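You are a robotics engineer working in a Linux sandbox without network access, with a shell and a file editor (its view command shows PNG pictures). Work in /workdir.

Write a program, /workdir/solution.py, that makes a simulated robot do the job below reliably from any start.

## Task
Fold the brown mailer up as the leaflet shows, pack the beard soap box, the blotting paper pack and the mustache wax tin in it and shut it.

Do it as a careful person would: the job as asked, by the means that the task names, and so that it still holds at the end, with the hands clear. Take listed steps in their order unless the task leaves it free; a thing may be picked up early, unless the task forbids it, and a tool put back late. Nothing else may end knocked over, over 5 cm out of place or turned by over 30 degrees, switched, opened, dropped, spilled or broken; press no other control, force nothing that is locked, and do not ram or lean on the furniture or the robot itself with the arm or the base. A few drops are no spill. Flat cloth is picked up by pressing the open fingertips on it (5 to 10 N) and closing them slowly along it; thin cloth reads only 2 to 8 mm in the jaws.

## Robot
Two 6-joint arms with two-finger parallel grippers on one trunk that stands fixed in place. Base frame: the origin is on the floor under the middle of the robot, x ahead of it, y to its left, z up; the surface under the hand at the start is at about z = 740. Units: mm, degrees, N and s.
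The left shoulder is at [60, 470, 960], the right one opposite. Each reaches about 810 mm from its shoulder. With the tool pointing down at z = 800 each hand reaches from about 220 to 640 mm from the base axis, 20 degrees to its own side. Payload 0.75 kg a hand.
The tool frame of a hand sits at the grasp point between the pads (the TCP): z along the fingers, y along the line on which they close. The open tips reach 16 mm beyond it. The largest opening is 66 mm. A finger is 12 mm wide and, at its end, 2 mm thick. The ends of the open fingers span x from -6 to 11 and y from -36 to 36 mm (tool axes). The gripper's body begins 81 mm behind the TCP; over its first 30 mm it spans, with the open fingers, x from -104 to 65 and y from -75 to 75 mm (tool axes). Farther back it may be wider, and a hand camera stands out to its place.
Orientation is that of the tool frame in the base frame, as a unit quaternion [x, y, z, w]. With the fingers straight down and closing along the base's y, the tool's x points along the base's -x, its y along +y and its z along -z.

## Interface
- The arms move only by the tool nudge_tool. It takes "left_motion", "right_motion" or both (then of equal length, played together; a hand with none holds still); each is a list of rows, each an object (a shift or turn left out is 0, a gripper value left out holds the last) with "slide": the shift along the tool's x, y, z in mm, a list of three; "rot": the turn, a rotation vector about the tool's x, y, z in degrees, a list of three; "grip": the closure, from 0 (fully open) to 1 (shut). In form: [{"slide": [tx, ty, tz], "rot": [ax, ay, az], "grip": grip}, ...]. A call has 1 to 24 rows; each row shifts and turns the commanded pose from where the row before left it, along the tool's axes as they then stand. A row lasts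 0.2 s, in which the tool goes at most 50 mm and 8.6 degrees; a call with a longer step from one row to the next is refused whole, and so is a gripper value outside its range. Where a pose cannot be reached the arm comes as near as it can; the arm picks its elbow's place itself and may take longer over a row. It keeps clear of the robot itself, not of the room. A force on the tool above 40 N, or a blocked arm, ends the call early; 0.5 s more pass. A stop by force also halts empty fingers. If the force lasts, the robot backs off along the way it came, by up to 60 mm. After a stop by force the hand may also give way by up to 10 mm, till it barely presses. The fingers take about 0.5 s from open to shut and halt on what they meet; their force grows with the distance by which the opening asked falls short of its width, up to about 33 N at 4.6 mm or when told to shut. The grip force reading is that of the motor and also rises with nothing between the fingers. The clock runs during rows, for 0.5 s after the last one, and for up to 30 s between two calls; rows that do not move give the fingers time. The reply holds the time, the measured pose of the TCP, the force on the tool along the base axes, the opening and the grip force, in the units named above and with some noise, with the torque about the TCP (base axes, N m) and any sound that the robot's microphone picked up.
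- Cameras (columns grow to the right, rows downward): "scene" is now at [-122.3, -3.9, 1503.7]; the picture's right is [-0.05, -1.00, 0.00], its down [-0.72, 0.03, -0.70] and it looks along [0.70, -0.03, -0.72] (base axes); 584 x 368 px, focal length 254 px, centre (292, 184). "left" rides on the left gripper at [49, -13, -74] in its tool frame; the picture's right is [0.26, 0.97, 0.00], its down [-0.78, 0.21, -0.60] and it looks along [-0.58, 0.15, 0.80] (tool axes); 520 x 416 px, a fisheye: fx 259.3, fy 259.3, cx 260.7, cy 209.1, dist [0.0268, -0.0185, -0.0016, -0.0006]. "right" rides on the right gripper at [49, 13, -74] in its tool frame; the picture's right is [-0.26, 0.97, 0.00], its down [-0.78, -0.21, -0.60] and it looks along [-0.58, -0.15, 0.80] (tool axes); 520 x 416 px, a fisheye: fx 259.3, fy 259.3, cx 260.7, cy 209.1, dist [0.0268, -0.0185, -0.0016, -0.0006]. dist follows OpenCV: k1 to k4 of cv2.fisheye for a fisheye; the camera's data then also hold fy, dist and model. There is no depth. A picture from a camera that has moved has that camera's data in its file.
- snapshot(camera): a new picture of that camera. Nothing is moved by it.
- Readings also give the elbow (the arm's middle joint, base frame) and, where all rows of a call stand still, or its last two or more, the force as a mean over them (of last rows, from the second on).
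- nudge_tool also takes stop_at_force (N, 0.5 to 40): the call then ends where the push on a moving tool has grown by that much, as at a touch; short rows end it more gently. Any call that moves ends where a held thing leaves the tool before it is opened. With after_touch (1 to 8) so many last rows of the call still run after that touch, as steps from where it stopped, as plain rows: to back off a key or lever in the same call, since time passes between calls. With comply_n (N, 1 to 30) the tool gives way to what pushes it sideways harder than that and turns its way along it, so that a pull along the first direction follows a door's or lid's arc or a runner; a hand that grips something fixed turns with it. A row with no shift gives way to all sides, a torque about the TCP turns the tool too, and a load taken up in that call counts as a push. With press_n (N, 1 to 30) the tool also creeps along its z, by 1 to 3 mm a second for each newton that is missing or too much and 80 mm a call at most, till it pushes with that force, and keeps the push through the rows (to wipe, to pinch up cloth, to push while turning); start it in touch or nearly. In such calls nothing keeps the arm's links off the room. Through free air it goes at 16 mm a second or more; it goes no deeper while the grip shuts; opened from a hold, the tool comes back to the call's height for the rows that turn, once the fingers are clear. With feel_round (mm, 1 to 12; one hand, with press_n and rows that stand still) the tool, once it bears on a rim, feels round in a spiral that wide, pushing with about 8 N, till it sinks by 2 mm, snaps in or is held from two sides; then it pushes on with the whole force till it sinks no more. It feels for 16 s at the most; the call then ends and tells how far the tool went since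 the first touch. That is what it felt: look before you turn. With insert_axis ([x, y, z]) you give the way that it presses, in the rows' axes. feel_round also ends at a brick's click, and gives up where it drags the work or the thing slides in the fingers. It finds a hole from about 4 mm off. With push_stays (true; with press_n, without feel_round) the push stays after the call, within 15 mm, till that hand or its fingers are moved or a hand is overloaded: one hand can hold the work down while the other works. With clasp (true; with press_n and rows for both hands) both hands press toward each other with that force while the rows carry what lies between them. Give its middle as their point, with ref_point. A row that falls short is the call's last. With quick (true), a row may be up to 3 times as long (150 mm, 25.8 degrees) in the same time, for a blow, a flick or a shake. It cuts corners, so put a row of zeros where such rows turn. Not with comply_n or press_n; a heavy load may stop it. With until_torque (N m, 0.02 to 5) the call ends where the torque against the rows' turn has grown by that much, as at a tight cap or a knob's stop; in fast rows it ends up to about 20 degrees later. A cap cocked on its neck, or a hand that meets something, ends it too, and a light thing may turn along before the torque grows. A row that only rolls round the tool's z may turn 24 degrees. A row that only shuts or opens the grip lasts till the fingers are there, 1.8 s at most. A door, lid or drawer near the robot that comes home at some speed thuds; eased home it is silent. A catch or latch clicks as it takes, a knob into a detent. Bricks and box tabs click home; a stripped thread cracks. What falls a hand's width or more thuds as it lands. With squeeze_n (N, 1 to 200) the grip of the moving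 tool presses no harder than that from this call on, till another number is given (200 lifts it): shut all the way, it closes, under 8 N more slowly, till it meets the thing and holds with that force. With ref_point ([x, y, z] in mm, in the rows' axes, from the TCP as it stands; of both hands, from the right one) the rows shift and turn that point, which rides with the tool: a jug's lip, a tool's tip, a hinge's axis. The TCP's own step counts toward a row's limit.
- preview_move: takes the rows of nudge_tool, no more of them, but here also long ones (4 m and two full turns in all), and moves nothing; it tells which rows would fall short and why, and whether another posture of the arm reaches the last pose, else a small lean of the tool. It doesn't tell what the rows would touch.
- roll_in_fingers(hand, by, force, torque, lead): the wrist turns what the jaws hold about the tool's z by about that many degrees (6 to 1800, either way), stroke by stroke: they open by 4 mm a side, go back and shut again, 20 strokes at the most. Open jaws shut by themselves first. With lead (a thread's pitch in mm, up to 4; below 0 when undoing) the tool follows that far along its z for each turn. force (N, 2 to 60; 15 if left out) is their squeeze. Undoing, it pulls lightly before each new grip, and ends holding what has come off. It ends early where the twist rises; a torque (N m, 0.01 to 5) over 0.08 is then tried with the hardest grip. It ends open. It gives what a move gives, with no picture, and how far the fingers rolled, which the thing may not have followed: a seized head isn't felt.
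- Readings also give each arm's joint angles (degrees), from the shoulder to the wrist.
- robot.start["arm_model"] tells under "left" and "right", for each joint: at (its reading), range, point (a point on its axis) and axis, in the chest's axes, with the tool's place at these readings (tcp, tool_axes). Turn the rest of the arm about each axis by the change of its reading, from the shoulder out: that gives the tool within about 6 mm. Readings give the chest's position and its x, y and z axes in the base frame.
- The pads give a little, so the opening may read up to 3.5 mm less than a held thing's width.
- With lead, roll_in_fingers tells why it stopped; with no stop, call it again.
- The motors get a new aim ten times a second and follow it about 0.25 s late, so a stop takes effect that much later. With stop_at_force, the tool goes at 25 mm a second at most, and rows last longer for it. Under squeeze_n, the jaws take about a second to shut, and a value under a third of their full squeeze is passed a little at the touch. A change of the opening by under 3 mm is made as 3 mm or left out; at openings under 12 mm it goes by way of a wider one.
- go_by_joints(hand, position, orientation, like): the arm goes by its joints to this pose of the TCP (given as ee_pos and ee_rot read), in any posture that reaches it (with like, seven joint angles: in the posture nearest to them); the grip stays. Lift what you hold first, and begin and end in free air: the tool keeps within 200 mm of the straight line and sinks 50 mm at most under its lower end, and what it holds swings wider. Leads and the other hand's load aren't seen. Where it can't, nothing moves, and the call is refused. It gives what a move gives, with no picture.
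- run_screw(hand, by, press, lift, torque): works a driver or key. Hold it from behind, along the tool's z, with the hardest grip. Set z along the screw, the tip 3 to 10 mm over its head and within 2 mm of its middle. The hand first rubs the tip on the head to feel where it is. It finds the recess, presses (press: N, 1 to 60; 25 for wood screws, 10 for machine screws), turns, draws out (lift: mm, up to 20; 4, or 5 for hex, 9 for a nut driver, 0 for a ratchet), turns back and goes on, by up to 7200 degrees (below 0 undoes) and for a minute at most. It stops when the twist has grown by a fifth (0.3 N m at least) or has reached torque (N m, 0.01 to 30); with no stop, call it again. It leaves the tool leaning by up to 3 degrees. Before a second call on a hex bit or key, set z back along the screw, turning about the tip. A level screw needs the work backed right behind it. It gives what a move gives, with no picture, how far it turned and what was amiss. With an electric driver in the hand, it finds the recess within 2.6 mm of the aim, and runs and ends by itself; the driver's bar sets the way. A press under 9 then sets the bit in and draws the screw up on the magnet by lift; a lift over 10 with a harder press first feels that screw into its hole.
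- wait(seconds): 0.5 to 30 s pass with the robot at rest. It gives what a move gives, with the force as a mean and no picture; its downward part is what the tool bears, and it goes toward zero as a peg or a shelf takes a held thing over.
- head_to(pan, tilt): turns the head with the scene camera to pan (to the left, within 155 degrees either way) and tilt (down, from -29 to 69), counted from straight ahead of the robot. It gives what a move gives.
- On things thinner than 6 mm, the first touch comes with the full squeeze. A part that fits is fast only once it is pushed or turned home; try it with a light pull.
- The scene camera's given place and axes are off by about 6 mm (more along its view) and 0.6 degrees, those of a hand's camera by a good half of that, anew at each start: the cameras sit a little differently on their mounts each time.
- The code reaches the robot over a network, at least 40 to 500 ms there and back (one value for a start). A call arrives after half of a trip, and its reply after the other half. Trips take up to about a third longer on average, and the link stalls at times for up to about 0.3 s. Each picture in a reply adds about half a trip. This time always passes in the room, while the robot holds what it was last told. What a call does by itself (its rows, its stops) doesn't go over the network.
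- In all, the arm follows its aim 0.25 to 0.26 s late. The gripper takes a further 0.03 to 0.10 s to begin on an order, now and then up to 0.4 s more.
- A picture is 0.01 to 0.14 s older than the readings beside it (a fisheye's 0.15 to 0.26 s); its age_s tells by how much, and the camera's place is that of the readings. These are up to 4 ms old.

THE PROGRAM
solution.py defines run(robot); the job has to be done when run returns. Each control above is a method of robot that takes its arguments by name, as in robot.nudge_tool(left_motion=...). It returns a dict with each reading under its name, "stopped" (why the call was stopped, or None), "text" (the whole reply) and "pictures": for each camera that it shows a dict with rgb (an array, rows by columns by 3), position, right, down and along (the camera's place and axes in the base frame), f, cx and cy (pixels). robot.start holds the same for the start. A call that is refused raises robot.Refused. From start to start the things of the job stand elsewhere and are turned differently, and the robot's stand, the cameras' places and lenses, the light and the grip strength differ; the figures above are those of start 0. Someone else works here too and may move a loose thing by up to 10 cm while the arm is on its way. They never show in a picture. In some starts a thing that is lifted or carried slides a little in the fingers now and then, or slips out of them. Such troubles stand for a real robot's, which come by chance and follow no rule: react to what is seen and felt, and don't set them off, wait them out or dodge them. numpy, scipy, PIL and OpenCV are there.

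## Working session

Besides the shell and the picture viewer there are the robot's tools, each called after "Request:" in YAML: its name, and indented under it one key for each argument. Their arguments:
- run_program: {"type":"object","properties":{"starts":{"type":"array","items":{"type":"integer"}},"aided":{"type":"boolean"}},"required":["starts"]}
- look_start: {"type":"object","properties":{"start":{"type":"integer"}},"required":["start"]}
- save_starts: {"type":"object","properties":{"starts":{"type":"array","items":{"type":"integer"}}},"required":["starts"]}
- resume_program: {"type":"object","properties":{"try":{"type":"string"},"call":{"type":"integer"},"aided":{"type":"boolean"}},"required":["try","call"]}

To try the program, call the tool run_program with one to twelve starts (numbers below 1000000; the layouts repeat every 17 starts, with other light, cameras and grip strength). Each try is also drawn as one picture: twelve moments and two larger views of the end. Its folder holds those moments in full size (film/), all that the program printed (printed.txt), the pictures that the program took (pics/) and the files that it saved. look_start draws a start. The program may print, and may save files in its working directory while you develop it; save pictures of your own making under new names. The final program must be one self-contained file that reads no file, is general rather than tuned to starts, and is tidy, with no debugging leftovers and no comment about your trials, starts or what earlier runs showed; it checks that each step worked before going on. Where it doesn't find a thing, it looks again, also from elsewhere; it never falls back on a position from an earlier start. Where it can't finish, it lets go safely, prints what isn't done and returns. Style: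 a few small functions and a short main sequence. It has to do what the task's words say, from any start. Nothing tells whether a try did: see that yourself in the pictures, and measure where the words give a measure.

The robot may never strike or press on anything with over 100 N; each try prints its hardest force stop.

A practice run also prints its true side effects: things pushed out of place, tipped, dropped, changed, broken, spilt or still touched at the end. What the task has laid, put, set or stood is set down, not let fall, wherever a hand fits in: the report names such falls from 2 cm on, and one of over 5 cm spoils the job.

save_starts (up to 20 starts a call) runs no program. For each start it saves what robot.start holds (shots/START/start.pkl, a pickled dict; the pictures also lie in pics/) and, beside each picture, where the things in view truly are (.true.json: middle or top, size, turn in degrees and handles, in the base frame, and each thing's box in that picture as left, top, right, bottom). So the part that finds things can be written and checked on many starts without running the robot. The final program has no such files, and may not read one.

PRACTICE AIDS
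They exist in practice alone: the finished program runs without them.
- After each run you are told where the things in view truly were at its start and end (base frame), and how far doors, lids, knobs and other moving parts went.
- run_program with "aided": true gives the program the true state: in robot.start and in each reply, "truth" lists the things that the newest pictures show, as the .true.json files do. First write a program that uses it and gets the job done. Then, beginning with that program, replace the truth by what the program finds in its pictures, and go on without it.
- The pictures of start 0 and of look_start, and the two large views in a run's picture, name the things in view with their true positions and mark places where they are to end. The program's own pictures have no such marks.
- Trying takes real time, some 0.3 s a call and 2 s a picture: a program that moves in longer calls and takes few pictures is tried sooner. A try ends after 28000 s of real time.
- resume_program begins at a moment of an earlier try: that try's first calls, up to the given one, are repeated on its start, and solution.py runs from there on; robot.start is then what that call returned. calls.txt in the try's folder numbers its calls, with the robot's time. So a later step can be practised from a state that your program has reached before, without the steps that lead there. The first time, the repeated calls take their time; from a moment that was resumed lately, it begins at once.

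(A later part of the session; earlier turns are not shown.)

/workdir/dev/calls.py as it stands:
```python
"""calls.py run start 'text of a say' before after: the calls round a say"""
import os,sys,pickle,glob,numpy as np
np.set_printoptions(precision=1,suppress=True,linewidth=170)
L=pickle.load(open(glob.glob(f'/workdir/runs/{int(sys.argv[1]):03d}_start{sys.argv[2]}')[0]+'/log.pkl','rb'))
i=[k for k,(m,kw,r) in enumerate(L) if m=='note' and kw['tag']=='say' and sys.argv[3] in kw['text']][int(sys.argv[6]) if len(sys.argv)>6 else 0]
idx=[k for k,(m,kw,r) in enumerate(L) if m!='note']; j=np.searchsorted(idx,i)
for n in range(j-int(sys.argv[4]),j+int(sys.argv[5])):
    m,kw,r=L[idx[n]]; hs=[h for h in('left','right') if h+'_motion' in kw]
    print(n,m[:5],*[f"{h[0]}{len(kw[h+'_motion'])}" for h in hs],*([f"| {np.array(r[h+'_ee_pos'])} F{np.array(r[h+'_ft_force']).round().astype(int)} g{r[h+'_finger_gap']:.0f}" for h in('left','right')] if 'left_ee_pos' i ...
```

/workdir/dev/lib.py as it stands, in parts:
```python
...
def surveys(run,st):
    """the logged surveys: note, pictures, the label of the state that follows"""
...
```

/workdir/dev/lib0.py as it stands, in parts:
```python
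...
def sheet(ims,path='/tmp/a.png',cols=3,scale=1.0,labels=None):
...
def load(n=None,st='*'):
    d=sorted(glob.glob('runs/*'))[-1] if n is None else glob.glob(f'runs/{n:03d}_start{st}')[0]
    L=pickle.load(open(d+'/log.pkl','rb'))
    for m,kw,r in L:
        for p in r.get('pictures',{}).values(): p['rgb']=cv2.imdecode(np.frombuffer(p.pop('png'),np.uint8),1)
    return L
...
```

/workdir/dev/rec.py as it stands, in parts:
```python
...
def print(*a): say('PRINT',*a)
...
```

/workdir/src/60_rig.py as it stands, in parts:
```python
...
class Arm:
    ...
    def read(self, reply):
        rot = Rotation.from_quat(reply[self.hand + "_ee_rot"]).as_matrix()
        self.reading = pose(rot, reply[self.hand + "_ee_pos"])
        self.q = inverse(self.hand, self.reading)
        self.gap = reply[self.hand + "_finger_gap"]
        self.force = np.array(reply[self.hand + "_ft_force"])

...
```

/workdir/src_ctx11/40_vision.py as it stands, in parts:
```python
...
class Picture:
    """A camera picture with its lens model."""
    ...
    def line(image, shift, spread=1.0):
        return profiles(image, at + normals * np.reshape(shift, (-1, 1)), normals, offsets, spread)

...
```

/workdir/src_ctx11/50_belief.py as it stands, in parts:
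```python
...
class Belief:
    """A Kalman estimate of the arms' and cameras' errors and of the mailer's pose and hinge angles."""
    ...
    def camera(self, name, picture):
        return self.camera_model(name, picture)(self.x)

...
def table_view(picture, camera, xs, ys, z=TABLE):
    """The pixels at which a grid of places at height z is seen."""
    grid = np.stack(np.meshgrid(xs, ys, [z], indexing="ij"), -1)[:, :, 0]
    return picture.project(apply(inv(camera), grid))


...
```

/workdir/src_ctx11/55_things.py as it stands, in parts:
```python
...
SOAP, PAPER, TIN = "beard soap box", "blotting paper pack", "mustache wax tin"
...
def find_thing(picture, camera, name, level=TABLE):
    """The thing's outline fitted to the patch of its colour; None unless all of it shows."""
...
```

```bash
cd /workdir && W="right wall top,right inner wall" python3 dev/calls.py 57 59 'T fold the tuck flap' 48 -3 | cut -c1-210 | sed -E 's/right wall top/Rt/; s/right inner wall/Ri/' | awk 'NR<16 || NR>33'; echo; W="right wall top,right inner wall" python3 dev/calls.py 57 62 'T shut the lid' 18 -5 | cut -c1-210 | sed -E 's/right wall top/Rt/; s/right inner wall/Ri/'
```

```text
954 nudge r4 | [338.1 236.5 979.4] F[-1 -1  1] g66 | [342.9 -72.9 919.9] F[ 2  4 -1] g44   box [372.0, 12.0, 741.0] 0.0 t0 Rt 90.6 Ri 88.7
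955 nudge r24 | [338.1 236.5 979.3] F[ 0  0 -1] g66 | [ 344.8 -207.3  984.6] F[1 2 1] g66   box [372.0, 12.0, 741.0] 0.0 t0 Rt 90.6 Ri 88.7
956 go_by | [338.1 236.5 979.3] F[0 0 0] g66 | [ 344.1 -207.7  984.2] F[ 0 -1 -2] g66   box [372.0, 12.0, 741.0] 0.0 t0 Rt 90.6 Ri 88.7
957 snaps   box [372.0, 12.0, 741.0] 0.0 t0 Rt 90.6 Ri 88.7
958 snaps   box [372.0, 12.0, 741.0] 0.0 t0 Rt 90.6 Ri 88.7
959 snaps   box [372.0, 12.0, 741.0] 0.0 t0 Rt 90.6 Ri 88.7
960 nudge r23 | [338.1 236.7 979.5] F[1 0 0] g66 | [ 340.7 -167.3  947.5] F[0 0 2] g0   box [372.0, 12.0, 741.0] 0.0 t0 Rt 90.6 Ri 88.7
961 nudge r23 | [338.1 236.7 979.4] F[-1  0  0] g66 | [ 341.7 -137.9  907.7] F[0 0 1] g0   box [372.0, 12.0, 741.0] 0.0 t0 Rt 90.6 Ri 88.7
962 nudge r22 | [338.1 236.7 979.4] F[0 0 0] g66 | [ 341.3 -123.8  863.5] F[0 0 2] g0   box [372.0, 12.0, 741.0] 0.0 t0 Rt 90.6 Ri 88.7
963 nudge r3 | [338.1 236.7 979.4] F[0 0 0] g66 | [342.4 -91.1 819.5] F[-1 -1  1] g0   box [372.0, 12.0, 741.0] 0.0 t0 Rt 90.6 Ri 88.7
964 nudge r2 | [338.1 236.7 979.4] F[-1  1  1] g66 | [342.2 -91.1 816.2] F[-1 -2  1] g0   box [372.0, 12.0, 741.0] 0.0 t0 Rt 90.6 Ri 88.7
965 nudge r1 | [338.1 236.7 979.4] F[ 0  0 -1] g66 | [342.6 -90.9 815.5] F[-2 -2  2] g0   box [372.0, 12.0, 741.0] 0.0 t0 Rt 90.6 Ri 88.7
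966 nudge r1 | [338.1 236.7 979.4] F[0 0 1] g66 | [342.7 -91.1 814.4] F[-2 -1  0] g0   box [372.0, 12.0, 741.0] 0.0 t0 Rt 90.6 Ri 88.7
967 nudge r1 | [338.1 236.7 979.3] F[1 0 0] g66 | [342.9 -90.8 814.3] F[-1 -1  1] g0   box [372.0, 12.0, 741.0] 0.0 t0 Rt 90.6 Ri 88.7
968 nudge r1 | [338.1 236.7 979.3] F[-1  1  1] g66 | [343.  -90.8 814.3] F[-2 -1  1] g0   box [372.0, 12.0, 741.0] 0.0 t0 Rt 90.6 Ri 88.7
987 nudge l1 | [392.5  64.4 924.9] F[ 0  1 -2] g30 | [343.5 -92.3 811. ] F[ 1  4 19] g0   box [372.0, 10.0, 742.0] 0.0 t0 Rt 95.0 Ri 84.7
988 nudge l4 | [391.8 119.9 953. ] F[ 2 -2 -1] g30 | [343.5 -92.3 811. ] F[ 0  4 18] g0   box [372.0, 10.0, 742.0] 0.0 t0 Rt 95.0 Ri 84.6
989 nudge l17 | [317.9 122.9 985.4] F[ 0  0 -1] g66 | [343.4 -92.4 811. ] F[ 2  3 18] g0   box [372.0, 10.0, 742.0] 0.0 t0 Rt 95.0 Ri 84.6
990 nudge l17 | [337.3 236.6 980.3] F[ 0 -1 -1] g66 | [343.  -92.5 810.9] F[ 1  3 18] g0   box [372.0, 10.0, 742.0] 0.0 t0 Rt 95.0 Ri 84.5
991 go_by | [337.6 236.7 981.3] F[0 0 0] g66 | [342.9 -92.6 810.9] F[ 2  3 19] g0   box [372.0, 9.0, 742.0] 0.0 t0 Rt 95.0 Ri 84.5
992 nudge r5 | [337.6 236.6 981.3] F[-1  0  0] g66 | [342.7 -92.5 810.9] F[1 0 6] g0   box [372.0, 9.0, 741.0] 0.0 t0 Rt 95.0 Ri 84.5
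993 nudge r3 | [337.7 236.6 981.2] F[-2  0  0] g66 | [341.3 -93.  819. ] F[ 1  2 -4] g0   box [370.0, 6.0, 746.0] 0.0 t2 Rt 95.0 Ri 84.5
994 nudge r4 | [337.7 236.6 981.2] F[-1  0  1] g66 | [ 341.5 -123.   871.1] F[ 2  2 -3] g0   box [368.0, -49.0, 774.0] 0.0 t20 Rt 88.0 Ri 91.3
995 nudge r23 | [337.7 236.5 981. ] F[-1  1  1] g66 | [ 341.3 -139.6  914.1] F[ 1  1 -3] g66   box [392.0, -33.0, 846.0] 38.0 t71 Rt 88.0 Ri 91.4
996 nudge r23 | [337.7 236.4 980.8] F[0 0 0] g66 | [ 342.3 -168.2  953.4] F[ 0  1 -2] g66   box [295.0, -66.0, 835.0] 170.0 t90 Rt 88.0 Ri 91.4
997 nudge r22 | [337.7 236.6 980.6] F[0 0 0] g66 | [ 344.  -206.   985.8] F[ 0  2 -2] g66   box [295.0, -66.0, 835.0] 170.0 t90 Rt 88.0 Ri 91.4
998 go_by | [337.7 236.6 980.6] F[0 0 0] g66 | [ 344.9 -206.1  986.9] F[0 1 0] g66   box [295.0, -66.0, 835.0] 170.0 t90 Rt 88.0 Ri 91.4

1061 nudge l2 r2 | [341.6  51.2 818.2] F[-2  4 16] g66 | [347.2 -91.5 816.2] F[-1  0 18] g0   box [372.0, 8.0, 741.0] -1.0 t0 Rt 95.0 Ri 85.4
1062 nudge l3 r3 | [341.6  51.4 818. ] F[-2  4 22] g65 | [347.2 -91.5 816.2] F[-1 -2 16] g0   box [372.0, 8.0, 741.0] -1.0 t0 Rt 95.0 Ri 85.4
1063 nudge r4 | [341.7  51.5 818. ] F[-2  6 25] g65 | [347.2 -91.2 816.2] F[-2 -3  7] g0   box [372.0, 8.0, 741.0] -1.0 t0 Rt 94.4 Ri 85.9
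1064 nudge r3 | [331.1  41.6 819.2] F[-3 -4 21] g66 | [ 338.  -103.5  821.4] F[  5  12 -11] g0   box [362.0, -5.0, 744.0] -1.0 t1 Rt 94.2 Ri 85.2
1065 nudge r4 | [325.2  33.6 823.4] F[-3 -3 21] g66 | [ 333.  -129.5  873.3] F[ 2  8 -7] g0   box [355.0, -56.0, 772.0] -1.0 t19 Rt 90.1 Ri 89.3
1066 nudge r23 | [326.   41.1 815.7] F[-5  0 20] g65 | [ 344.3 -147.2  922.8] F[ 1  0 -2] g66   box [369.0, -69.0, 780.0] 9.0 t25 Rt 83.6 Ri 95.7
1067 nudge r23 | [336.6  50.  814. ] F[-2  3 19] g65 | [ 345.3 -171.8  958.5] F[ 0  2 -2] g66   box [370.0, -64.0, 792.0] 9.0 t33 Rt 83.6 Ri 95.7
1068 nudge r22 | [337.4  52.  812.7] F[-2  4 18] g65 | [ 349.7 -206.3  991.3] F[0 0 0] g66   box [370.0, -62.0, 797.0] 8.0 t37 Rt 83.6 Ri 95.7
1069 go_by | [337.6  52.4 812.4] F[-3  5 17] g65 | [ 349.6 -207.1  990.4] F[2 0 0] g66   box [370.0, -62.0, 798.0] 8.0 t37 Rt 83.6 Ri 95.7
1070 nudge l5 | [337.1  48.7 813.9] F[-1  1  2] g66 | [ 349.5 -207.4  990.2] F[2 1 0] g66   box [371.0, -67.0, 790.0] 8.0 t31 Rt 83.6 Ri 95.7
1071 nudge l3 | [339.8  46.  828.6] F[ 0  0 -2] g66 | [ 349.4 -207.4  990.1] F[ 2  0 -1] g66   box [371.0, -68.0, 741.0] 8.0 t0 Rt 83.7 Ri 95.7
1072 nudge l4 | [340.1  45.5 889. ] F[ 0  0 -2] g66 | [ 349.2 -207.4  990. ] F[1 0 0] g66   box [371.0, -68.0, 741.0] 8.0 t0 Rt 83.7
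1073 nudge l15 | [360.2 146.  944.5] F[ 3 -3 -1] g66 | [ 348.9 -207.5  989.6] F[ 1  0 -1] g66   box [371.0, -68.0, 741.0] 8.0 t0 Rt 83.7 Ri 95.7
```

```bash
cd /workdir && cat > /tmp/q.py <<'E'
exec(open('/workdir/dev/lib.py').read())
np.set_printoptions(precision=0,suppress=True)
L=load(57,58)
ix=[i for i,(m,kw,r) in enumerate(L) if m=='note' and kw['tag']=='say' and 'PRINT pack the beard' in kw['text']]
ck=[kw for m,kw,r in L[:ix[0]] if m=='note' and kw['tag']=='checkpoint'][-1]
st=pickle.loads(ck['state']); B=Belief(); B.x,B.cov=st['x'],st['cov']
ims=[]
for i in ix:
  sn=[(kw['camera'],r) for m,kw,r in L[:i] if m=='snapshot'][-3:]; print(L[i][1]['text'][:90])
  for c,r in sn:
    if c=='right': continue
    p=r['pictures'][c]; P=Picture(p)
    t=find_thing(P,B.camera(c,P),SOAP); tr=[x for x in r['truth'] if x['name']==SOAP]
    print(' ',c,t and (t.place,round(t.heading),t.size,round(t.miss,2)),tr and (tr[0]['centre'],tr[0]['yaw'],tr[0]['tilt'])); ims.append(p['rgb'])
sheet(ims[:2],'/tmp/a.png',3)
E
python3 /tmp/q.py; dev/ss 57 58 | tail -32 | cut -c1-150 | grep -v shares
```

```text
PRINT pack the beard soap box: the beard soap box is not where it was
  scene (array([253., 336., 740.]), 39, (66, 42, 20), np.float64(0.66)) ([250.0, 337.0, 750.0], 38.0, 0)
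  left (array([253., 335., 740.]), 38, (66, 42, 20), np.float64(1.13)) ([250.0, 337.0, 750.0], 38.0, 0)
  left None ([250.0, 337.0, 750.0], 38.0, 0)
PRINT pack the beard soap box: the beard soap box is not where it was
  scene (array([252., 336., 740.]), 35, (66, 42, 20), np.float64(0.7)) ([250.0, 337.0, 750.0], 38.0, 0)
  left (array([252., 336., 740.]), 39, (66, 42, 20), np.float64(0.66)) ([250.0, 337.0, 750.0], 38.0, 0)
  left None ([250.0, 337.0, 750.0], 38.0, 0)
PRINT pack the beard soap box: the beard soap box is not where it was
  scene (array([253., 336., 740.]), 39, (66, 42, 20), np.float64(0.66)) ([250.0, 337.0, 750.0], 38.0, 0)
  left (array([253., 335., 740.]), 38, (66, 42, 20), np.float64(1.06)) ([250.0, 337.0, 750.0], 38.0, 0)
  left None ([250.0, 337.0, 750.0], 38.0, 0)
PRINT pack the beard soap box: the beard soap box is not where it was
  scene (array([253., 336., 740.]), 39, (66, 42, 20), np.float64(0.66)) ([250.0, 337.0, 750.0], 38.0, 0)
  left (array([252., 336., 740.]), 38, (66, 42, 20), np.float64(0.92)) ([250.0, 337.0, 750.0], 38.0, 0)
  left None ([250.0, 337.0, 750.0], 38.0, 0)
PRINT pack the beard soap box: a move was stopped: stopped in row 21 (left hand): the held
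  scene (array([253., 336., 740.]), 38, (66, 42, 20), np.float64(0.69)) ([250.0, 337.0, 750.0], 38.0, 0)
  left (array([252., 335., 740.]), 40, (66, 42, 20), np.float64(0.89)) ([250.0, 337.0, 750.0], 38.0, 0)
  left (array([251., 336., 740.]), 38, (66, 42, 20), np.float64(0.39)) ([250.0, 337.0, 750.0], 38.0, 0)
PRINT pack the beard soap box: a move was stopped: stopped in row 7 (left hand): the held 
  scene (array([321., 318., 740.]), 141, (66, 42, 20), np.float64(0.37)) ([319.0, 320.0, 750.0], -40.0, 0)
  left (array([320., 319., 740.]), 140, (66, 42, 20), np.float64(0.35)) ([319.0, 320.0, 750.0], -40.0, 0)
  left (array([321., 319., 740.]), 140, (66, 42, 20), np.float64(0.52)) ([319.0, 320.0, 750.0], -40.0, 0)
[79] 90 80 100 90 90 90 89 | want [-8 86 10] off [0.9 1.2 0.8] gap 8 F [ 3 -3 34] [-2  2 14]
[79] 90 81 98 90 90 90 89 | want [-8 86 10] off [0.7 1.2 1.2] gap 24 F [0 0 0] [-1  2 16]
[82] T roll the right wall
[82] 90 81 98 - - 90 89 | want [-28  86  66] off [-1.2  0.4 -0.1] gap 14 F [-1  1 11] [-1 -1 11]
[82] 90 88 92 - - 90 89 | want [-28  86  66] off [-1.1  1.  -1. ] gap 14 F [ 0 -1 20] [ 0  1 20]
[82] 90 90 91 - - 90 89 | want [-28  86  66] off [-1.   1.1 -1.3] gap 14 F [ 1 -2 28] [ 1  2 28]
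[85] T seat the right wall
[88] see left beard None
[88] PRINT pack the beard soap box: the beard soap box is not where it was
[91] T pack the beard soap box
[94] see left beard None
[94] PRINT pack the beard soap box: the beard soap box is not where it was
[97] T pack the beard soap box
[100] see left beard None
[100] PRINT pack the beard soap box: the beard soap box is not where it was
[103] T pack the beard soap box
[106] see left beard None
[106] PRINT pack the beard soap box: the beard soap box is not where it was
[109] T pack the beard soap box
[112] PRINT pack the beard soap box: a move was stopped: stopped in row 21 (left hand): the held thing left the tool; the commanded pose is now the me
[115] T pack the beard soap box
[118] PRINT pack the beard soap box: a move was stopped: stopped in row 7 (left hand): the held thing left the tool; the commanded pose is now the mea
[121] T pack the beard soap box
[121] ERR ['main:1888', 'job:1765', 'fill:1743', 'achieve:1705'] Unfinished('could not pack the beard soap box')
```

View /tmp/a.png

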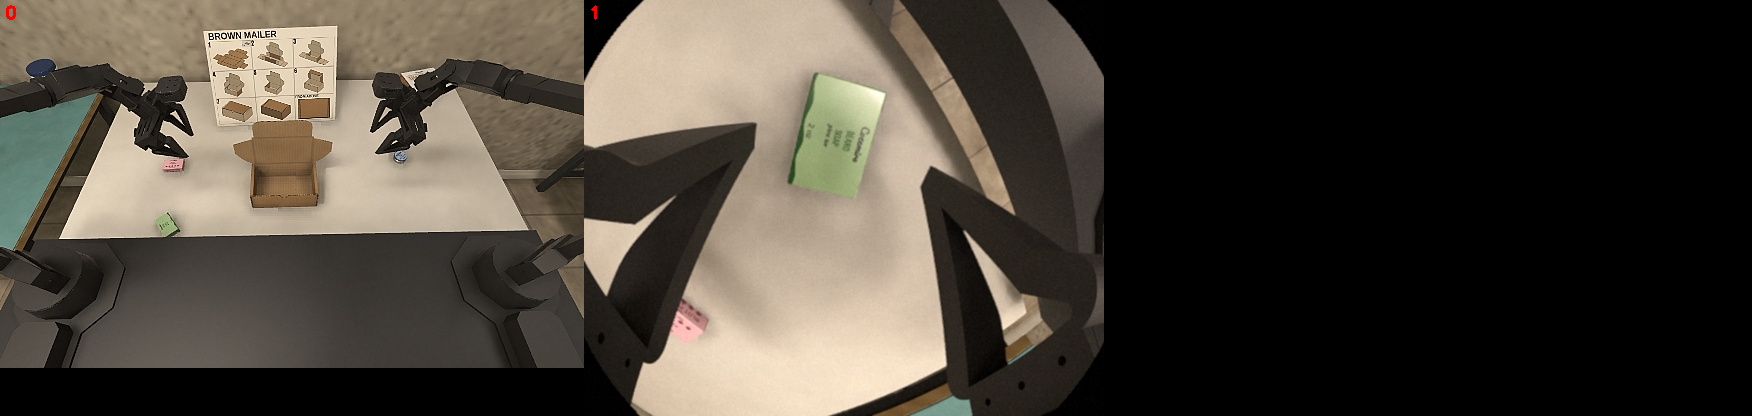

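```bash
cd /workdir && dev/ss 57 63 | awk '/T bring the blank to 362/{f=1} f{print} /T raise the back/{exit}' | cut -c1-130 | grep -v "^\[[0-9]*\] shares" | head -100
```

```text
[47] T bring the blank to 362
[50] 0 32 0 | want [-87  26  -1] off [-5.5 -0.7 -0.6] gap 66 F [-4  5  4] [ 2  3 22]
[50] 0 32 0 | want [-87  26  -1] off [-5.5 -1.  -0.7] gap 66 F [-7  5  3] [ 3  4 20]
[50] 0 32 0 | want [-87  26  -1] off [-5.5 -2.4 -0.5] gap 66 F [-16   4  10] [ 7  3 20]
[50] 0 32 0 | want [-80  26  26] off [33.6 12.   4.9] gap 66 F [ 1 -1 -3] [ 6  2 20]
[50] 0 32 0 | want [-92  26   7] off [-1.3  1.6 -1.5] gap 66 F [0 1 1] [ 0  2 20]
[50] slip 0
[50] 0 32 0 | want [-87  26  -2] off [-5.4 -2.  -0.4] gap 66 F [-3  3  3] [ 1  1 21]
[50] 0 32 0 | want [-87  26  -2] off [-5.3 -2.3 -0.5] gap 66 F [-7  5  4] [ 2  3 21]
[50] 0 32 0 | want [-87  26  -2] off [-5.7 -3.8 -0.3] gap 66 F [-17   4   6] [ 6  1 21]
[50] 0 32 0 | want [-80  26  26] off [28.8  9.   1.4] gap 66 F [2 0 0] [ 7  0 24]
[50] 0 32 0 | want [-92  26   7] off [-0.8  0.8 -1.9] gap 66 F [0 1 1] [ 0  0 23]
[50] slip 2
[50] 0 32 0 | want [-87  26  -1] off [-5.4 -2.1 -0.7] gap 66 F [-2  4  4] [ 0  1 21]
[50] 0 32 0 | want [-87  26  -1] off [-5.4 -2.4 -1. ] gap 66 F [-6  6  5] [ 2  0 21]
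[50] 0 32 0 | want [-87  26  -1] off [-5.6 -3.7 -0.8] gap 66 F [-14   2   8] [ 5  3 19]
[50] 0 32 0 | want [-80  26  26] off [29.7  9.2  3.3] gap 66 F [ 0  0 -2] [ 5  2 20]
[50] 0 32 0 | want [-92  26   7] off [-2.4  0.4 -1.9] gap 66 F [0 0 0] [-2  0 20]
[50] slip -1
[50] 0 32 0 | want [-87  26  -1] off [-5.5 -2.2 -0.3] gap 66 F [-4  5  4] [ 0  0 23]
[50] 0 32 0 | want [-87  26  -1] off [-5.5 -2.4 -0.4] gap 66 F [-6  5  7] [-1 -2 23]
[50] 0 32 0 | want [-87  26  -1] off [-5.4 -3.8 -0.7] gap 66 F [-16   3   9] [ 6  0 21]
[50] 0 32 0 | want [-68  26  33] off [19.3  5.6  1.4] gap 66 F [ 1  0 -2] [ 2  1 20]
[50] 0 32 0 | want [19 42 33] off [ 5.8  5.1 -4.8] gap 66 F [-2  2  1] [ 0 -1 22]
[50] 0 32 0 | want [23 42 27] off [ 3.3  3.9 -4.6] gap 66 F [-2  2  1] [ 1  0 22]
[50] 0 32 0 | want [23 42 27] off [ 4.5  3.1 -4.8] gap 66 F [-1  1  0] [ 1  0 23]
[50] 0 32 0 | want [-36  35  53] off [-1.4 -2.3 -1.5] gap 66 F [-1  2  0] [ 0  1 23]
[53] T raise the front wall
[56] 0 32 0 | want [-87  26  -1] off [-5.4 -0.1 -0.7] gap 66 F [-5  6  5] [-2 -2 21]
[56] 0 32 0 | want [-87  26  -1] off [-5.3 -0.2 -0.8] gap 66 F [-9  6  9] [ 1 -1 21]
[56] 0 32 0 | want [-87  26  -1] off [-5.8 -2.2 -0.7] gap 66 F [-16   5   9] [ 4  2 20]
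[56] 0 32 0 | want [-80  26  26] off [31.9 12.3  4.9] gap 66 F [ 1  0 -2] [ 4  1 19]
[56] 0 32 0 | want [-92  26   7] off [-1.9  2.  -2.3] gap 66 F [0 0 0] [-1  0 23]
[56] slip 0
[56] 0 32 0 | want [-87  26  -1] off [-5.6 -1.6 -0.5] gap 66 F [-4  5  5] [-1  1 21]
[56] 0 32 0 | want [-87  26  -1] off [-5.6 -1.7 -0.6] gap 66 F [-8  5  5] [ 1  0 20]
[56] 0 32 0 | want [-87  26  -1] off [-5.8 -3.6 -0.4] gap 66 F [-18   3  10] [ 6  1 18]
[56] 0 32 0 | want [-80  26  26] off [42.3 15.9  7. ] gap 66 F [ 0  1 -2] [ 7  1 18]
[56] 0 32 0 | want [-92  26   7] off [-2.2  2.9 -2.1] gap 66 F [ 0 -1  0] [-2  0 20]
[56] slip 2
[56] 0 32 0 | want [-87  26  -1] off [-5.8 -0.9 -0.8] gap 66 F [-4  5  4] [-1  0 20]
[56] 0 32 0 | want [-87  26  -1] off [-5.8 -1.1 -0.9] gap 66 F [-7  6  3] [ 1  0 21]
[56] 0 32 0 | want [-87  26  -1] off [-5.5 -2.6 -0.8] gap 66 F [-14   4  10] [ 3  0 21]
[56] 0 32 0 | want [-80  26  26] off [27.8  9.2  2.6] gap 66 F [ 1 -1 -3] [ 4 -1 22]
[56] 0 32 0 | want [-92  26   7] off [-2.5  0.8 -3.3] gap 66 F [0 0 1] [-1 -2 21]
[56] slip -1
[56] 0 32 0 | want [-87  26  -2] off [-6.  -2.7 -0.1] gap 66 F [-3  2  2] [-3 -2 22]
[56] 0 32 0 | want [-87  26  -2] off [-5.8 -3.1 -0.2] gap 66 F [-5  2  6] [-2 -2 22]
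[56] 0 32 0 | want [-87  26  -2] off [-5.8 -4.2  0.2] gap 66 F [-15   4   7] [ 3 -1 20]
[56] 0 32 0 | want [-68  26  33] off [18.8  6.7  1.3] gap 66 F [ 0 -1 -2] [ 1 -3 22]
[56] 0 32 0 | want [19 42 33] off [ 4.4  4.1 -4.8] gap 66 F [-2  3  2] [ 0 -2 23]
[56] 0 32 0 | want [23 42 27] off [ 2.5  3.2 -5. ] gap 66 F [-2  1  0] [-1 -2 22]
[56] 0 32 0 | want [23 42 27] off [ 3.6  2.1 -4.9] gap 66 F [0 0 1] [-2 -3 23]
[56] 0 32 0 | want [-36  35  53] off [-2.6 -0.8 -1.9] gap 66 F [-1  1  1] [-2 -2 24]
[59] T raise the front wall
[62] 0 32 0 | want [-87  26  -1] off [-5.3 -0.7 -0.7] gap 66 F [-4  5  4] [-1  0 20]
[62] 0 32 0 | want [-87  26  -1] off [-5.3 -1.  -0.8] gap 66 F [-6  4  6] [ 0  0 22]
[62] 0 32 0 | want [-87  26  -1] off [-5.5 -2.2 -0.5] gap 66 F [-15   4   3] [ 5  0 18]
[62] 0 32 0 | want [-80  26  27] off [31.5 10.4  4.5] gap 66 F [ 0  0 -2] [ 5  2 19]
[62] 0 32 0 | want [-92  26   7] off [-1.5  3.5 -1.7] gap 66 F [-1  1  1] [-2 -2 19]
[62] slip 0
[62] 0 32 0 | want [-87  26  -1] off [-5.3 -2.3  0.1] gap 66 F [-4  4  2] [-2 -1 19]
[62] 0 32 0 | want [-87  26  -1] off [-5.3 -2.6 -0.1] gap 66 F [-7  4  3] [ 1  2 20]
[62] 0 32 0 | want [-87  26  -1] off [-5.3 -3.8 -0.1] gap 66 F [-17   3  11] [ 5  1 17]
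[62] 0 32 0 | want [-80  26  27] off [40.5 14.   6.3] gap 66 F [ 0  0 -2] [ 7  0 19]
[62] 0 32 0 | want [-92  26   7] off [-1.5  0.3 -2.2] gap 66 F [0 0 1] [-1 -1 20]
[62] slip 2
[62] 0 32 0 | want [-87  26  -1] off [-5.2 -1.3 -0.6] gap 66 F [-3  6  4] [-1 -1 20]
[62] 0 32 0 | want [-87  26  -1] off [-5.2 -1.5 -0.6] gap 66 F [-6  5  3] [ 2  0 20]
[62] 0 32 0 | want [-87  26  -1] off [-5.4 -2.9 -0.4] gap 66 F [-14   4   5] [ 4  0 19]
[62] 0 32 0 | want [-80  26  26] off [27.4  9.5  3.1] gap 66 F [ 0  0 -2] [ 4  0 19]
[62] 0 32 0 | want [-92  26   7] off [-1.8  1.1 -1. ] gap 66 F [-1  0  1] [ 0 -1 21]
[62] slip -1
[62] 0 32 0 | want [-87  26  -1] off [-5.1 -1.8 -0.7] gap 66 F [-4  5  3] [ 0 -2 21]
[62] 0 32 0 | want [-87  26  -1] off [-5.1 -2.1 -0.7] gap 66 F [-6  4  3] [-1 -1 22]
[62] 0 32 0 | want [-87  26  -1] off [-5.3 -3.2 -0.5] gap 66 F [-16   5   9] [ 5  1 17]
[62] 0 32 0 | want [-68  26  33] off [17.9  5.5  2.6] gap 66 F [ 1  0 -2] [ 4  2 19]
[62] 0 32 0 | want [19 42 33] off [ 5.2  5.1 -4.6] gap 66 F [-1  2  2] [ 0  0 19]
[62] 0 32 0 | want [23 42 27] off [ 2.7  3.2 -5.2] gap 66 F [-1  2  1] [ 1  0 21]
[62] 0 32 0 | want [23 42 27] off [ 4.   3.2 -5.2] gap 66 F [-1  2  1] [ 0  0 22]
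[62] 0 32 0 | want [-36  35  53] off [-0.1 -0.9 -1.6] gap 66 F [-1  1  1] [-2 -1 21]
[65] T raise the front wall
[68] 0 32 0 | want [-87  26  -1] off [-4.1 -1.  -0.5] gap 66 F [-4  6  3] [-2  0 23]
[68] 0 32 0 | want [-87  26  -1] off [-4.2 -1.2 -0.6] gap 66 F [-8  6  5] [-2 -1 24]
[68] 0 32 0 | want [-87  26  -1] off [-4.3 -2.8 -0.7] gap 66 F [-16   4  12] [ 6  2 23]
[68] 0 32 0 | want [-80  26  26] off [32.4 12.   3.9] gap 66 F [ 0 -1 -2] [ 4  0 21]
[68] 0 32 0 | want [-92  26   7] off [-0.4  2.3 -2.1] gap 66 F [ 0 -1  1] [ 0 -1 25]
[68] slip 0
[68] 0 32 0 | want [-87  26  -1] off [-4.1 -0.6 -0.7] gap 66 F [-4  6  5] [ 0  0 23]
[68] 0 32 0 | want [-87  26  -1] off [-4.1 -0.9 -0.8] gap 66 F [-6  5  5] [ 0  0 23]
[68] 0 32 0 | want [-87  26  -1] off [-4.3 -2.6 -0.8] gap 66 F [-18   3   7] [ 8  2 22]
[68] 0 32 0 | want [-80  26  27] off [41.6 15.3  6.8] gap 66 F [ 0  0 -2] [ 9  3 24]
[68] 0 32 0 | want [-92  26   7] off [-0.7  1.2 -1.5] gap 66 F [ 0 -1  1] [-1 -1 25]
[68] slip 2
[68] 0 32 0 | want [-87  26  -2] off [-4.2 -1.9 -0.1] gap 66 F [-3  4  4] [-2  0 24]
[68] 0 32 0 | want [-87  26  -2] off [-4.1 -2.3 -0.2] gap 66 F [-6  3  5] [ 0 -1 22]
[68] 0 32 0 | want [-87  26  -2] off [-4.3 -3.6  0.1] gap 66 F [-13   3   6] [ 4  2 22]
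[68] 0 32 0 | want [-80  26  26] off [27.5  9.1  3. ] gap 66 F [ 1 -1 -2] [ 4  1 22]
[68] 0 32 0 | want [-92  26   7] off [-0.9  0.4 -2.3] gap 66 F [0 0 0] [-2 -2 25]
[68] slip -1Exception ignored on flushing sys.stdout:
BrokenPipeError: [Errno 32] Broken pipe
```

```bash
cd /workdir && dev/ss 57 63 | awk '/T bring the blank to 362/{f=1} f{print} /T raise the back/{exit}' | cut -c1-130 | grep -v "^\[[0-9]*\] shares" | sed -n '112,140p'; cat > /tmp/q.py <<'E'
import pickle,glob,re,numpy as np
from collections import Counter
for d in sorted(glob.glob('runs/05[1-7]_start*')):
    try: L=pickle.load(open(d+'/log.pkl','rb'))
    except: continue
    T=[kw['text'] for m,kw,r in L if m=='note' and kw['tag']=='say']; out=[];s=[]
    for t in T:
        if t.startswith('slip'): s.append(t[5:])
        elif t.startswith('T '):
            if s: out.append(t[2:].replace('raise the ','')+':'+','.join(s))
            s=[]
    if out: print(d[5:],'L%d'%(int(d[14:])%17),*out)
E
python3 /tmp/q.py
```

```text
[74] 0 32 0 | want [-87  26   3] off [ 0.9 -0.5 -0.2] gap 66 F [-12   2   5] [ 6  1 20]
[74] 27 32 0 | want [-80  26  30] off [ 0.6 -0.9  0.3] gap 66 F [-9 -1 -2] [ 6  1 19]
[74] 10 32 0 | want [-92  26  11] off [-0.1  1.8 -0.9] gap 66 F [0 0 0] [ 1  1 22]
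[74] 10 32 0 | want [-87  26   3] off [-0.2  2.4 -0.6] gap 66 F [-1  3  0] [ 0  1 21]
[74] 10 32 0 | want [-87  26   3] off [ 0.1  1.4 -0.5] gap 66 F [-4  3 11] [ 3  2 19]
[74] 10 32 0 | want [-87  26   3] off [ 4.   1.  -0.1] gap 66 F [-11   1  10] [ 6  2 18]
[74] 47 32 0 | want [-68  26  37] off [4.  1.  0.4] gap 66 F [-4 -3 -4] [ 5  2 22]
[74] 140 32 -9 | want [19 42 33] off [-1.3 -4.4  5.1] gap 66 F [-6  2 12] [ 3  2 20]
[74] 146 32 -23 | want [23 42 27] off [-2.4 -7.7  7.4] gap 66 F [-5  2 15] [ 1  1 20]
[74] 148 32 -30 | want [23 42 25] off [-1.1 -7.4  7.8] gap 66 F [-6  2 15] [ 2  0 20]
[74] 150 32 -37 | want [23 42 23] off [-0.2 -7.7  8.5] gap 66 F [-5  1 14] [ 0  0 21]
[74] 153 32 -48 | want [23 42 21] off [ 1.1 -7.1  8.4] gap 66 F [-4  0 12] [ 0  0 21]
[74] 156 32 -61 | want [23 42 20] off [ 2.6 -5.1  7.1] gap 66 F [-3  0 10] [ 0  0 22]
[74] 158 32 -70 | want [23 42 20] off [ 3.5 -3.6  5.3] gap 66 F [-3  0 10] [ 0 -1 21]
[74] 94 32 -38 | want [-36  35  53] off [-0.5  0.7  0.2] gap 66 F [-1  2  1] [ 1  3 21]
[77] T raise the front wall
[79] - 6 94 - | want [-69  60 141] off [ 1.7  3.  -5.1] gap 0 F [2 0 0] [-2 -1 18]
[79] 138 1 94 -4 | want [28 30 39] off [-5.7 -2.2 -0.3] gap 0 F [-1  3  6] [-6 -1 20]
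[79] 143 1 94 -11 | want [16 30 27] off [ 4.8 -2.2  7.9] gap 0 F [ 3 -1 17] [-4 -4 21]
[79] 144 1 94 -16 | want [16 30 25] off [ 4.1 -2.1  8.5] gap 0 F [ 2  0 16] [-4 -2 21]
[79] 146 1 94 -20 | want [16 30 23] off [ 4.4 -2.6  9.1] gap 0 F [ 0  3 16] [-4 -3 20]
[79] 147 1 94 -22 | want [16 30 21] off [ 5.5 -3.2  9.3] gap 0 F [ 0  4 17] [-4 -3 20]
[79] 148 1 94 -25 | want [16 30 19] off [ 5.7 -3.5 10.4] gap 0 F [ 0  4 18] [-3 -3 20]
[79] 148 1 94 -27 | want [16 30 17] off [ 6.2 -4.  11.2] gap 0 F [ 0  4 19] [-2 -4 19]
[79] 149 1 94 -28 | want [16 30 15] off [ 6.5 -3.9 12.9] gap 0 F [ 0  4 19] [-3 -2 20]
[79] 149 -0 94 -30 | want [16 30 13] off [ 7.  -4.3 14.4] gap 0 F [ 0  5 20] [-4 -2 19]
[79] 149 -1 94 -31 | want [16 30 11] off [ 7.5 -4.8 15.8] gap 0 F [ 0  3 21] [-4 -2 19]
[79] 150 -1 94 -33 | want [16 30  9] off [ 8.1 -5.1 17. ] gap 0 F [-1  5 20] [-4 -2 19]
[79] 150 -2 94 -35 | want [16 30  7] off [ 8.5 -5.3 18.4] gap 0 F [ 0  5 23] [-4 -2 19]
051_start30 L13 lift the lid:0
051_start31 L14 lift the lid:0 lift the lid:0
051_start38 L4 lift the lid:0,3
051_start39 L5 lift the lid:0
051_start41 L7 lift the lid:0
051_start42 L8 lift the lid:0,3
051_start44 L10 lift the lid:0
051_start46 L12 lift the lid:0
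056_start47 L13 lift the lid:0
056_start48 L14 lift the lid:0
056_start49 L15 lift the lid:0
056_start50 L16 lift the lid:0
056_start51 L0 lift the lid:0 lift the lid:0
056_start52 L1 lift the lid:0,2,-1
056_start53 L2 lift the lid:0
056_start54 L3 lift the lid:0
056_start55 L4 lift the lid:0,2,-1
057_start51 L0 lift the lid:0
057_start57 L6 lift the lid:0 front wall:0,2,-1
057_start58 L7 lift the lid:0
057_start59 L8 lift the lid:0
057_start60 L9 lift the lid:0,2,-1
057_start63 L12 lift the lid:0,2,-1 front wall:0,2,-1 front wall:0,2,-1 front wall:0,2,-1 front wall:0,2,-1Exception ignored on flushing sys.stdout:
BrokenPipeError: [Errno 32] Broken pipe
```

```bash
cd /workdir && for s in 58 60 63; do dev/ss 57 $s | awk '/T bring the blank to 278/{f=1} f{print} /T lift the lid/{exit}' | cut -c1-130 | grep -v "shares" | grep -v "^\[[0-9]*\] T bring" | head -22; echo; done 2>/dev/null; dev/ss 57 57 | awk '/T bring the blank to 362/{f=1} f{print}' | head -6 | cut -c1-130
```

```text
[30] 0 -0 0 | want [181 104   3] off [-0.3  0.2 -0.7] gap 66 F [ 4 -3  0] [ 0 -1 17]
[30] 0 -0 0 | want [181 104   3] off [-1.1  0.8 -0.5] gap 66 F [2 1 1] [-4 -5 18]
[30] 0 -0 0 | want [181 104   3] off [-1.1  0.8 -0.2] gap 66 F [9 2 6] [-5 -5 19]
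[30] 1 -1 -0 | want [164 104  73] off [-22.7 -20.9  -1.2] gap 66 F [ 4 -3 -1] [-5 -3 18]
[30] 1 -1 -0 | want [185 107  25] off [ 0.4 -2.   0.6] gap 66 F [-3  3  1] [-1 -2 16]
[30] slip 0
[30] 1 -1 -0 | want [181 104   3] off [ 3.6  1.4 -0.4] gap 66 F [ 4 -3 -2] [-1 -1 17]
[30] 1 -1 -0 | want [181 104   3] off [ 0.  -0.3 -0.4] gap 66 F [ 5 -1  1] [-3 -5 18]
[30] 1 -1 -0 | want [181 104   3] off [-1.5 -0.9  0.3] gap 66 F [11  3  1] [-6 -7 20]
[30] 16 13 11 | want [164 104  73] off [-2.2 -0.8 -0.5] gap 66 F [9 2 0] [-6 -5 20]
[30] 1 -1 -0 | want [185 107  25] off [ 1.3 -1.2  1.2] gap 66 F [-2  2  0] [ 0  0 17]
[30] 1 -1 -0 | want [181 104   3] off [ 2.2  1.4 -0.8] gap 66 F [ 5 -3  0] [-1 -1 18]
[30] 1 -1 -0 | want [181 104   3] off [-0.5  0.7 -0.6] gap 66 F [ 6 -2  2] [-2  1 17]
[30] 1 -1 -0 | want [181 104   3] off [-1.8 -0.7 -0. ] gap 66 F [6 2 5] [-4 -3 16]
[30] 40 13 10 | want [120 104 117] off [ 2.7 -1.   4.4] gap 66 F [ 7 -1  2] [-3 -1 16]
[30] 70 13 10 | want [ 53 104 132] off [ 2.2 -2.1  4.4] gap 66 F [ 4 -1  3] [-3 -3 18]
[30] 37 1 2 | want [146 104  98] off [ 1.2 -0.2 -0.2] gap 66 F [-2  2  1] [-1  1 17]
[33] T lift the lid

[30] 0 -0 0 | want [181 104   4] off [ 2.4  3.2 -0.3] gap 66 F [ 5 -3 -2] [-1  0 16]
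[30] 0 -0 0 | want [181 104   4] off [-0.7  2.6 -0.4] gap 66 F [2 1 3] [-2 -2 15]
[30] 0 -0 0 | want [181 104   4] off [-0.9  2.2 -0.1] gap 66 F [6 4 0] [-4 -6 15]
[30] 0 -1 -0 | want [164 104  73] off [-21.9 -18.2  -2. ] gap 66 F [ 3 -2 -2] [-4 -2 17]
[30] 0 -1 -0 | want [185 107  26] off [ 0.5 -1.1  0.9] gap 66 F [-3  3  0] [-2 -2 16]
[30] slip 0
[30] 0 -1 -0 | want [181 104   4] off [ 2.6  2.3 -0.2] gap 66 F [ 5 -3  0] [-1 -2 16]
[30] 0 -1 -0 | want [181 104   4] off [-0.3  0.6 -0.3] gap 66 F [4 0 4] [-3 -4 15]
[30] 0 -1 -0 | want [181 104   4] off [-0.6  0.1  0.1] gap 66 F [12  2  3] [-6 -6 19]
[30] 1 -1 -0 | want [164 104  73] off [-29.5 -24.6  -2.2] gap 66 F [ 3 -3 -1] [-5 -3 16]
[30] 1 -1 -0 | want [185 107  26] off [ 1.2 -0.9  1.2] gap 66 F [-2  1  1] [ 0  2 13]
[30] slip 2
[30] 1 -1 -0 | want [181 104   4] off [ 2.5  1.8 -0.4] gap 66 F [ 5 -2 -1] [ 0  0 16]
[30] 1 -1 -0 | want [181 104   4] off [-1.4  1.5 -0.5] gap 66 F [4 0 4] [-2 -2 14]
[30] 1 -1 -0 | want [181 104   4] off [-1.9  1.1 -0.4] gap 66 F [5 2 4] [-3 -3 15]
[30] 1 -2 -0 | want [164 104  74] off [-18.2 -16.1  -1.4] gap 66 F [ 3 -3 -2] [-3 -2 15]
[30] 1 -2 -0 | want [185 107  26] off [ 0.6 -0.9  1.3] gap 66 F [-3  2  1] [ 0  0 15]
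[30] slip -1
[30] 1 -2 -0 | want [181 104   4] off [ 3.   2.5 -0.3] gap 66 F [ 4 -2 -2] [ 0  0 15]
[30] 1 -2 -0 | want [181 104   4] off [-1.6  0.3 -0.1] gap 66 F [2 1 1] [-2 -2 15]
[30] 1 -2 -0 | want [181 104   4] off [-1.5 -0.   0.2] gap 66 F [6 3 4] [-4  0 15]
[30] 2 - -0 | want [120 104 117] off [-11.9 -10.3  -0.2] gap 66 F [ 3 -4 -2] [-2  0 16]

[35] -0 -0 0 | want [181 104   5] off [ 1.3  1.1 -0.7] gap 66 F [ 5 -3  0] [-2  1 15]
[35] 0 -0 0 | want [181 104   5] off [ 0.5  2.3 -0.6] gap 66 F [ 3  1 -1] [-4  1 15]
[35] 0 -0 0 | want [181 104   5] off [-0.   3.  -0.3] gap 66 F [6 4 0] [-5 -1 19]
[35] 0 -1 -0 | want [164 104  74] off [-21.5 -18.3  -2.3] gap 66 F [ 4 -4 -1] [-4 -2 19]
[35] 0 -1 -0 | want [185 107  27] off [-0.4 -1.7  1.8] gap 66 F [-3  2  1] [-2  1 17]
[35] slip 0
[35] 0 -1 -0 | want [181 104   5] off [ 1.8  2.4 -0.6] gap 66 F [ 4 -3 -1] [ 0  0 18]
[35] 0 -1 -0 | want [181 104   5] off [ 0.4  2.5 -0.5] gap 66 F [5 0 4] [-4 -2 17]
[35] 0 -0 -0 | want [181 104   5] off [0.1 2.4 0.3] gap 66 F [9 6 3] [-5 -3 17]
[35] 0 -0 0 | want [164 104  74] off [-30.5 -26.6  -3.7] gap 66 F [ 3 -3 -1] [-7 -2 18]
[35] 0 -0 0 | want [185 107  27] off [ 0.8 -1.7  1.3] gap 66 F [-3  3  1] [-1  0 16]
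[35] slip 2
[35] 0 -0 0 | want [181 104   4] off [ 3.4  3.3 -0.5] gap 66 F [ 5 -2 -1] [-1  2 16]
[35] 0 -0 0 | want [181 104   4] off [ 0.7  2.  -0.4] gap 66 F [3 0 3] [-1  2 15]
[35] 0 -0 0 | want [181 104   4] off [ 0.6  2.  -0.1] gap 66 F [7 2 5] [-4 -1 18]
[35] 0 -0 -0 | want [164 104  74] off [-17.5 -16.1  -3.3] gap 66 F [ 3 -3 -1] [-4 -2 18]
[35] 0 -0 -0 | want [185 107  26] off [ 0.4 -0.7  0.8] gap 66 F [-3  2  1] [-1  2 17]
[35] slip -1
[35] 0 -0 -0 | want [181 104   5] off [ 3.6  2.1 -0.7] gap 66 F [ 5 -4  0] [-1  3 16]
[35] 0 -0 -0 | want [181 104   5] off [ 0.5  1.2 -0.8] gap 66 F [4 1 4] [-3  0 15]
[35] 0 -0 -0 | want [181 104   5] off [ 0.1  1.3 -0.5] gap 66 F [8 2 2] [-5 -3 20]
[35] 3 - -0 | want [120 104 118] off [-11.8 -10.4  -1.9] gap 66 F [ 2 -4 -2] [-3  1 16]

[47] T bring the blank to 362
[49] shares 0.88 0.85 err [ 1.  -0.1  0.9]
[50] 0 33 0 | want [-87  26   3] off [-1.9 -0.5  0.2] gap 66 F [-2  4  3] [3 5 9]
[50] 0 33 0 | want [-87  26   3] off [ 0.2  0.2 -0.1] gap 66 F [-5  1  5] [ 4  4 10]
[50] 0 33 0 | want [-87  26   3] off [ 2.3 -0.1  0.4] gap 66 F [-11   4   1] [ 7  2 10]
[50] 0 33 0 | want [-80  26  30] off [33.6 13.1  3.7] gap 66 F [ 0  1 -2] [ 6  2 11]
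```

```bash
cd /workdir && cat > /tmp/q.py <<'E'
exec(open('/workdir/dev/lib.py').read())
np.set_printoptions(precision=0,suppress=True)
ims=[];labs=[]
for run,st in [(57,57),(57,63),(57,61),(56,47),(56,48),(56,49),(56,50),(57,54)]:
    S=surveys(run,st)
    k,P,lab=[s for s in S if s[2].startswith('bring the blank to 362')][-1]
    B=Belief(); B.x=k['x'].copy(); p=P[0]; Pc=Picture(p); cam=B.camera('scene',Pc)
    xs,ys=np.arange(760,140,-1.5),np.arange(260,-260,-1.5); px=table_view(Pc,cam,xs,ys).astype(np.float32)
    im=cv2.remap(p['rgb'],px[...,0],px[...,1],cv2.INTER_CUBIC)
    for x in (200,250,600): cv2.line(im,(0,int((760-x)/1.5)),(400,int((760-x)/1.5)),(255,0,0),1)
    ims.append(im); labs.append(f"{st} L{st%17} {k['true'][0]}")
sheet(ims,'/tmp/a.png',4,labels=labs)
E
python3 /tmp/q.py
```

```text
(no output)
```

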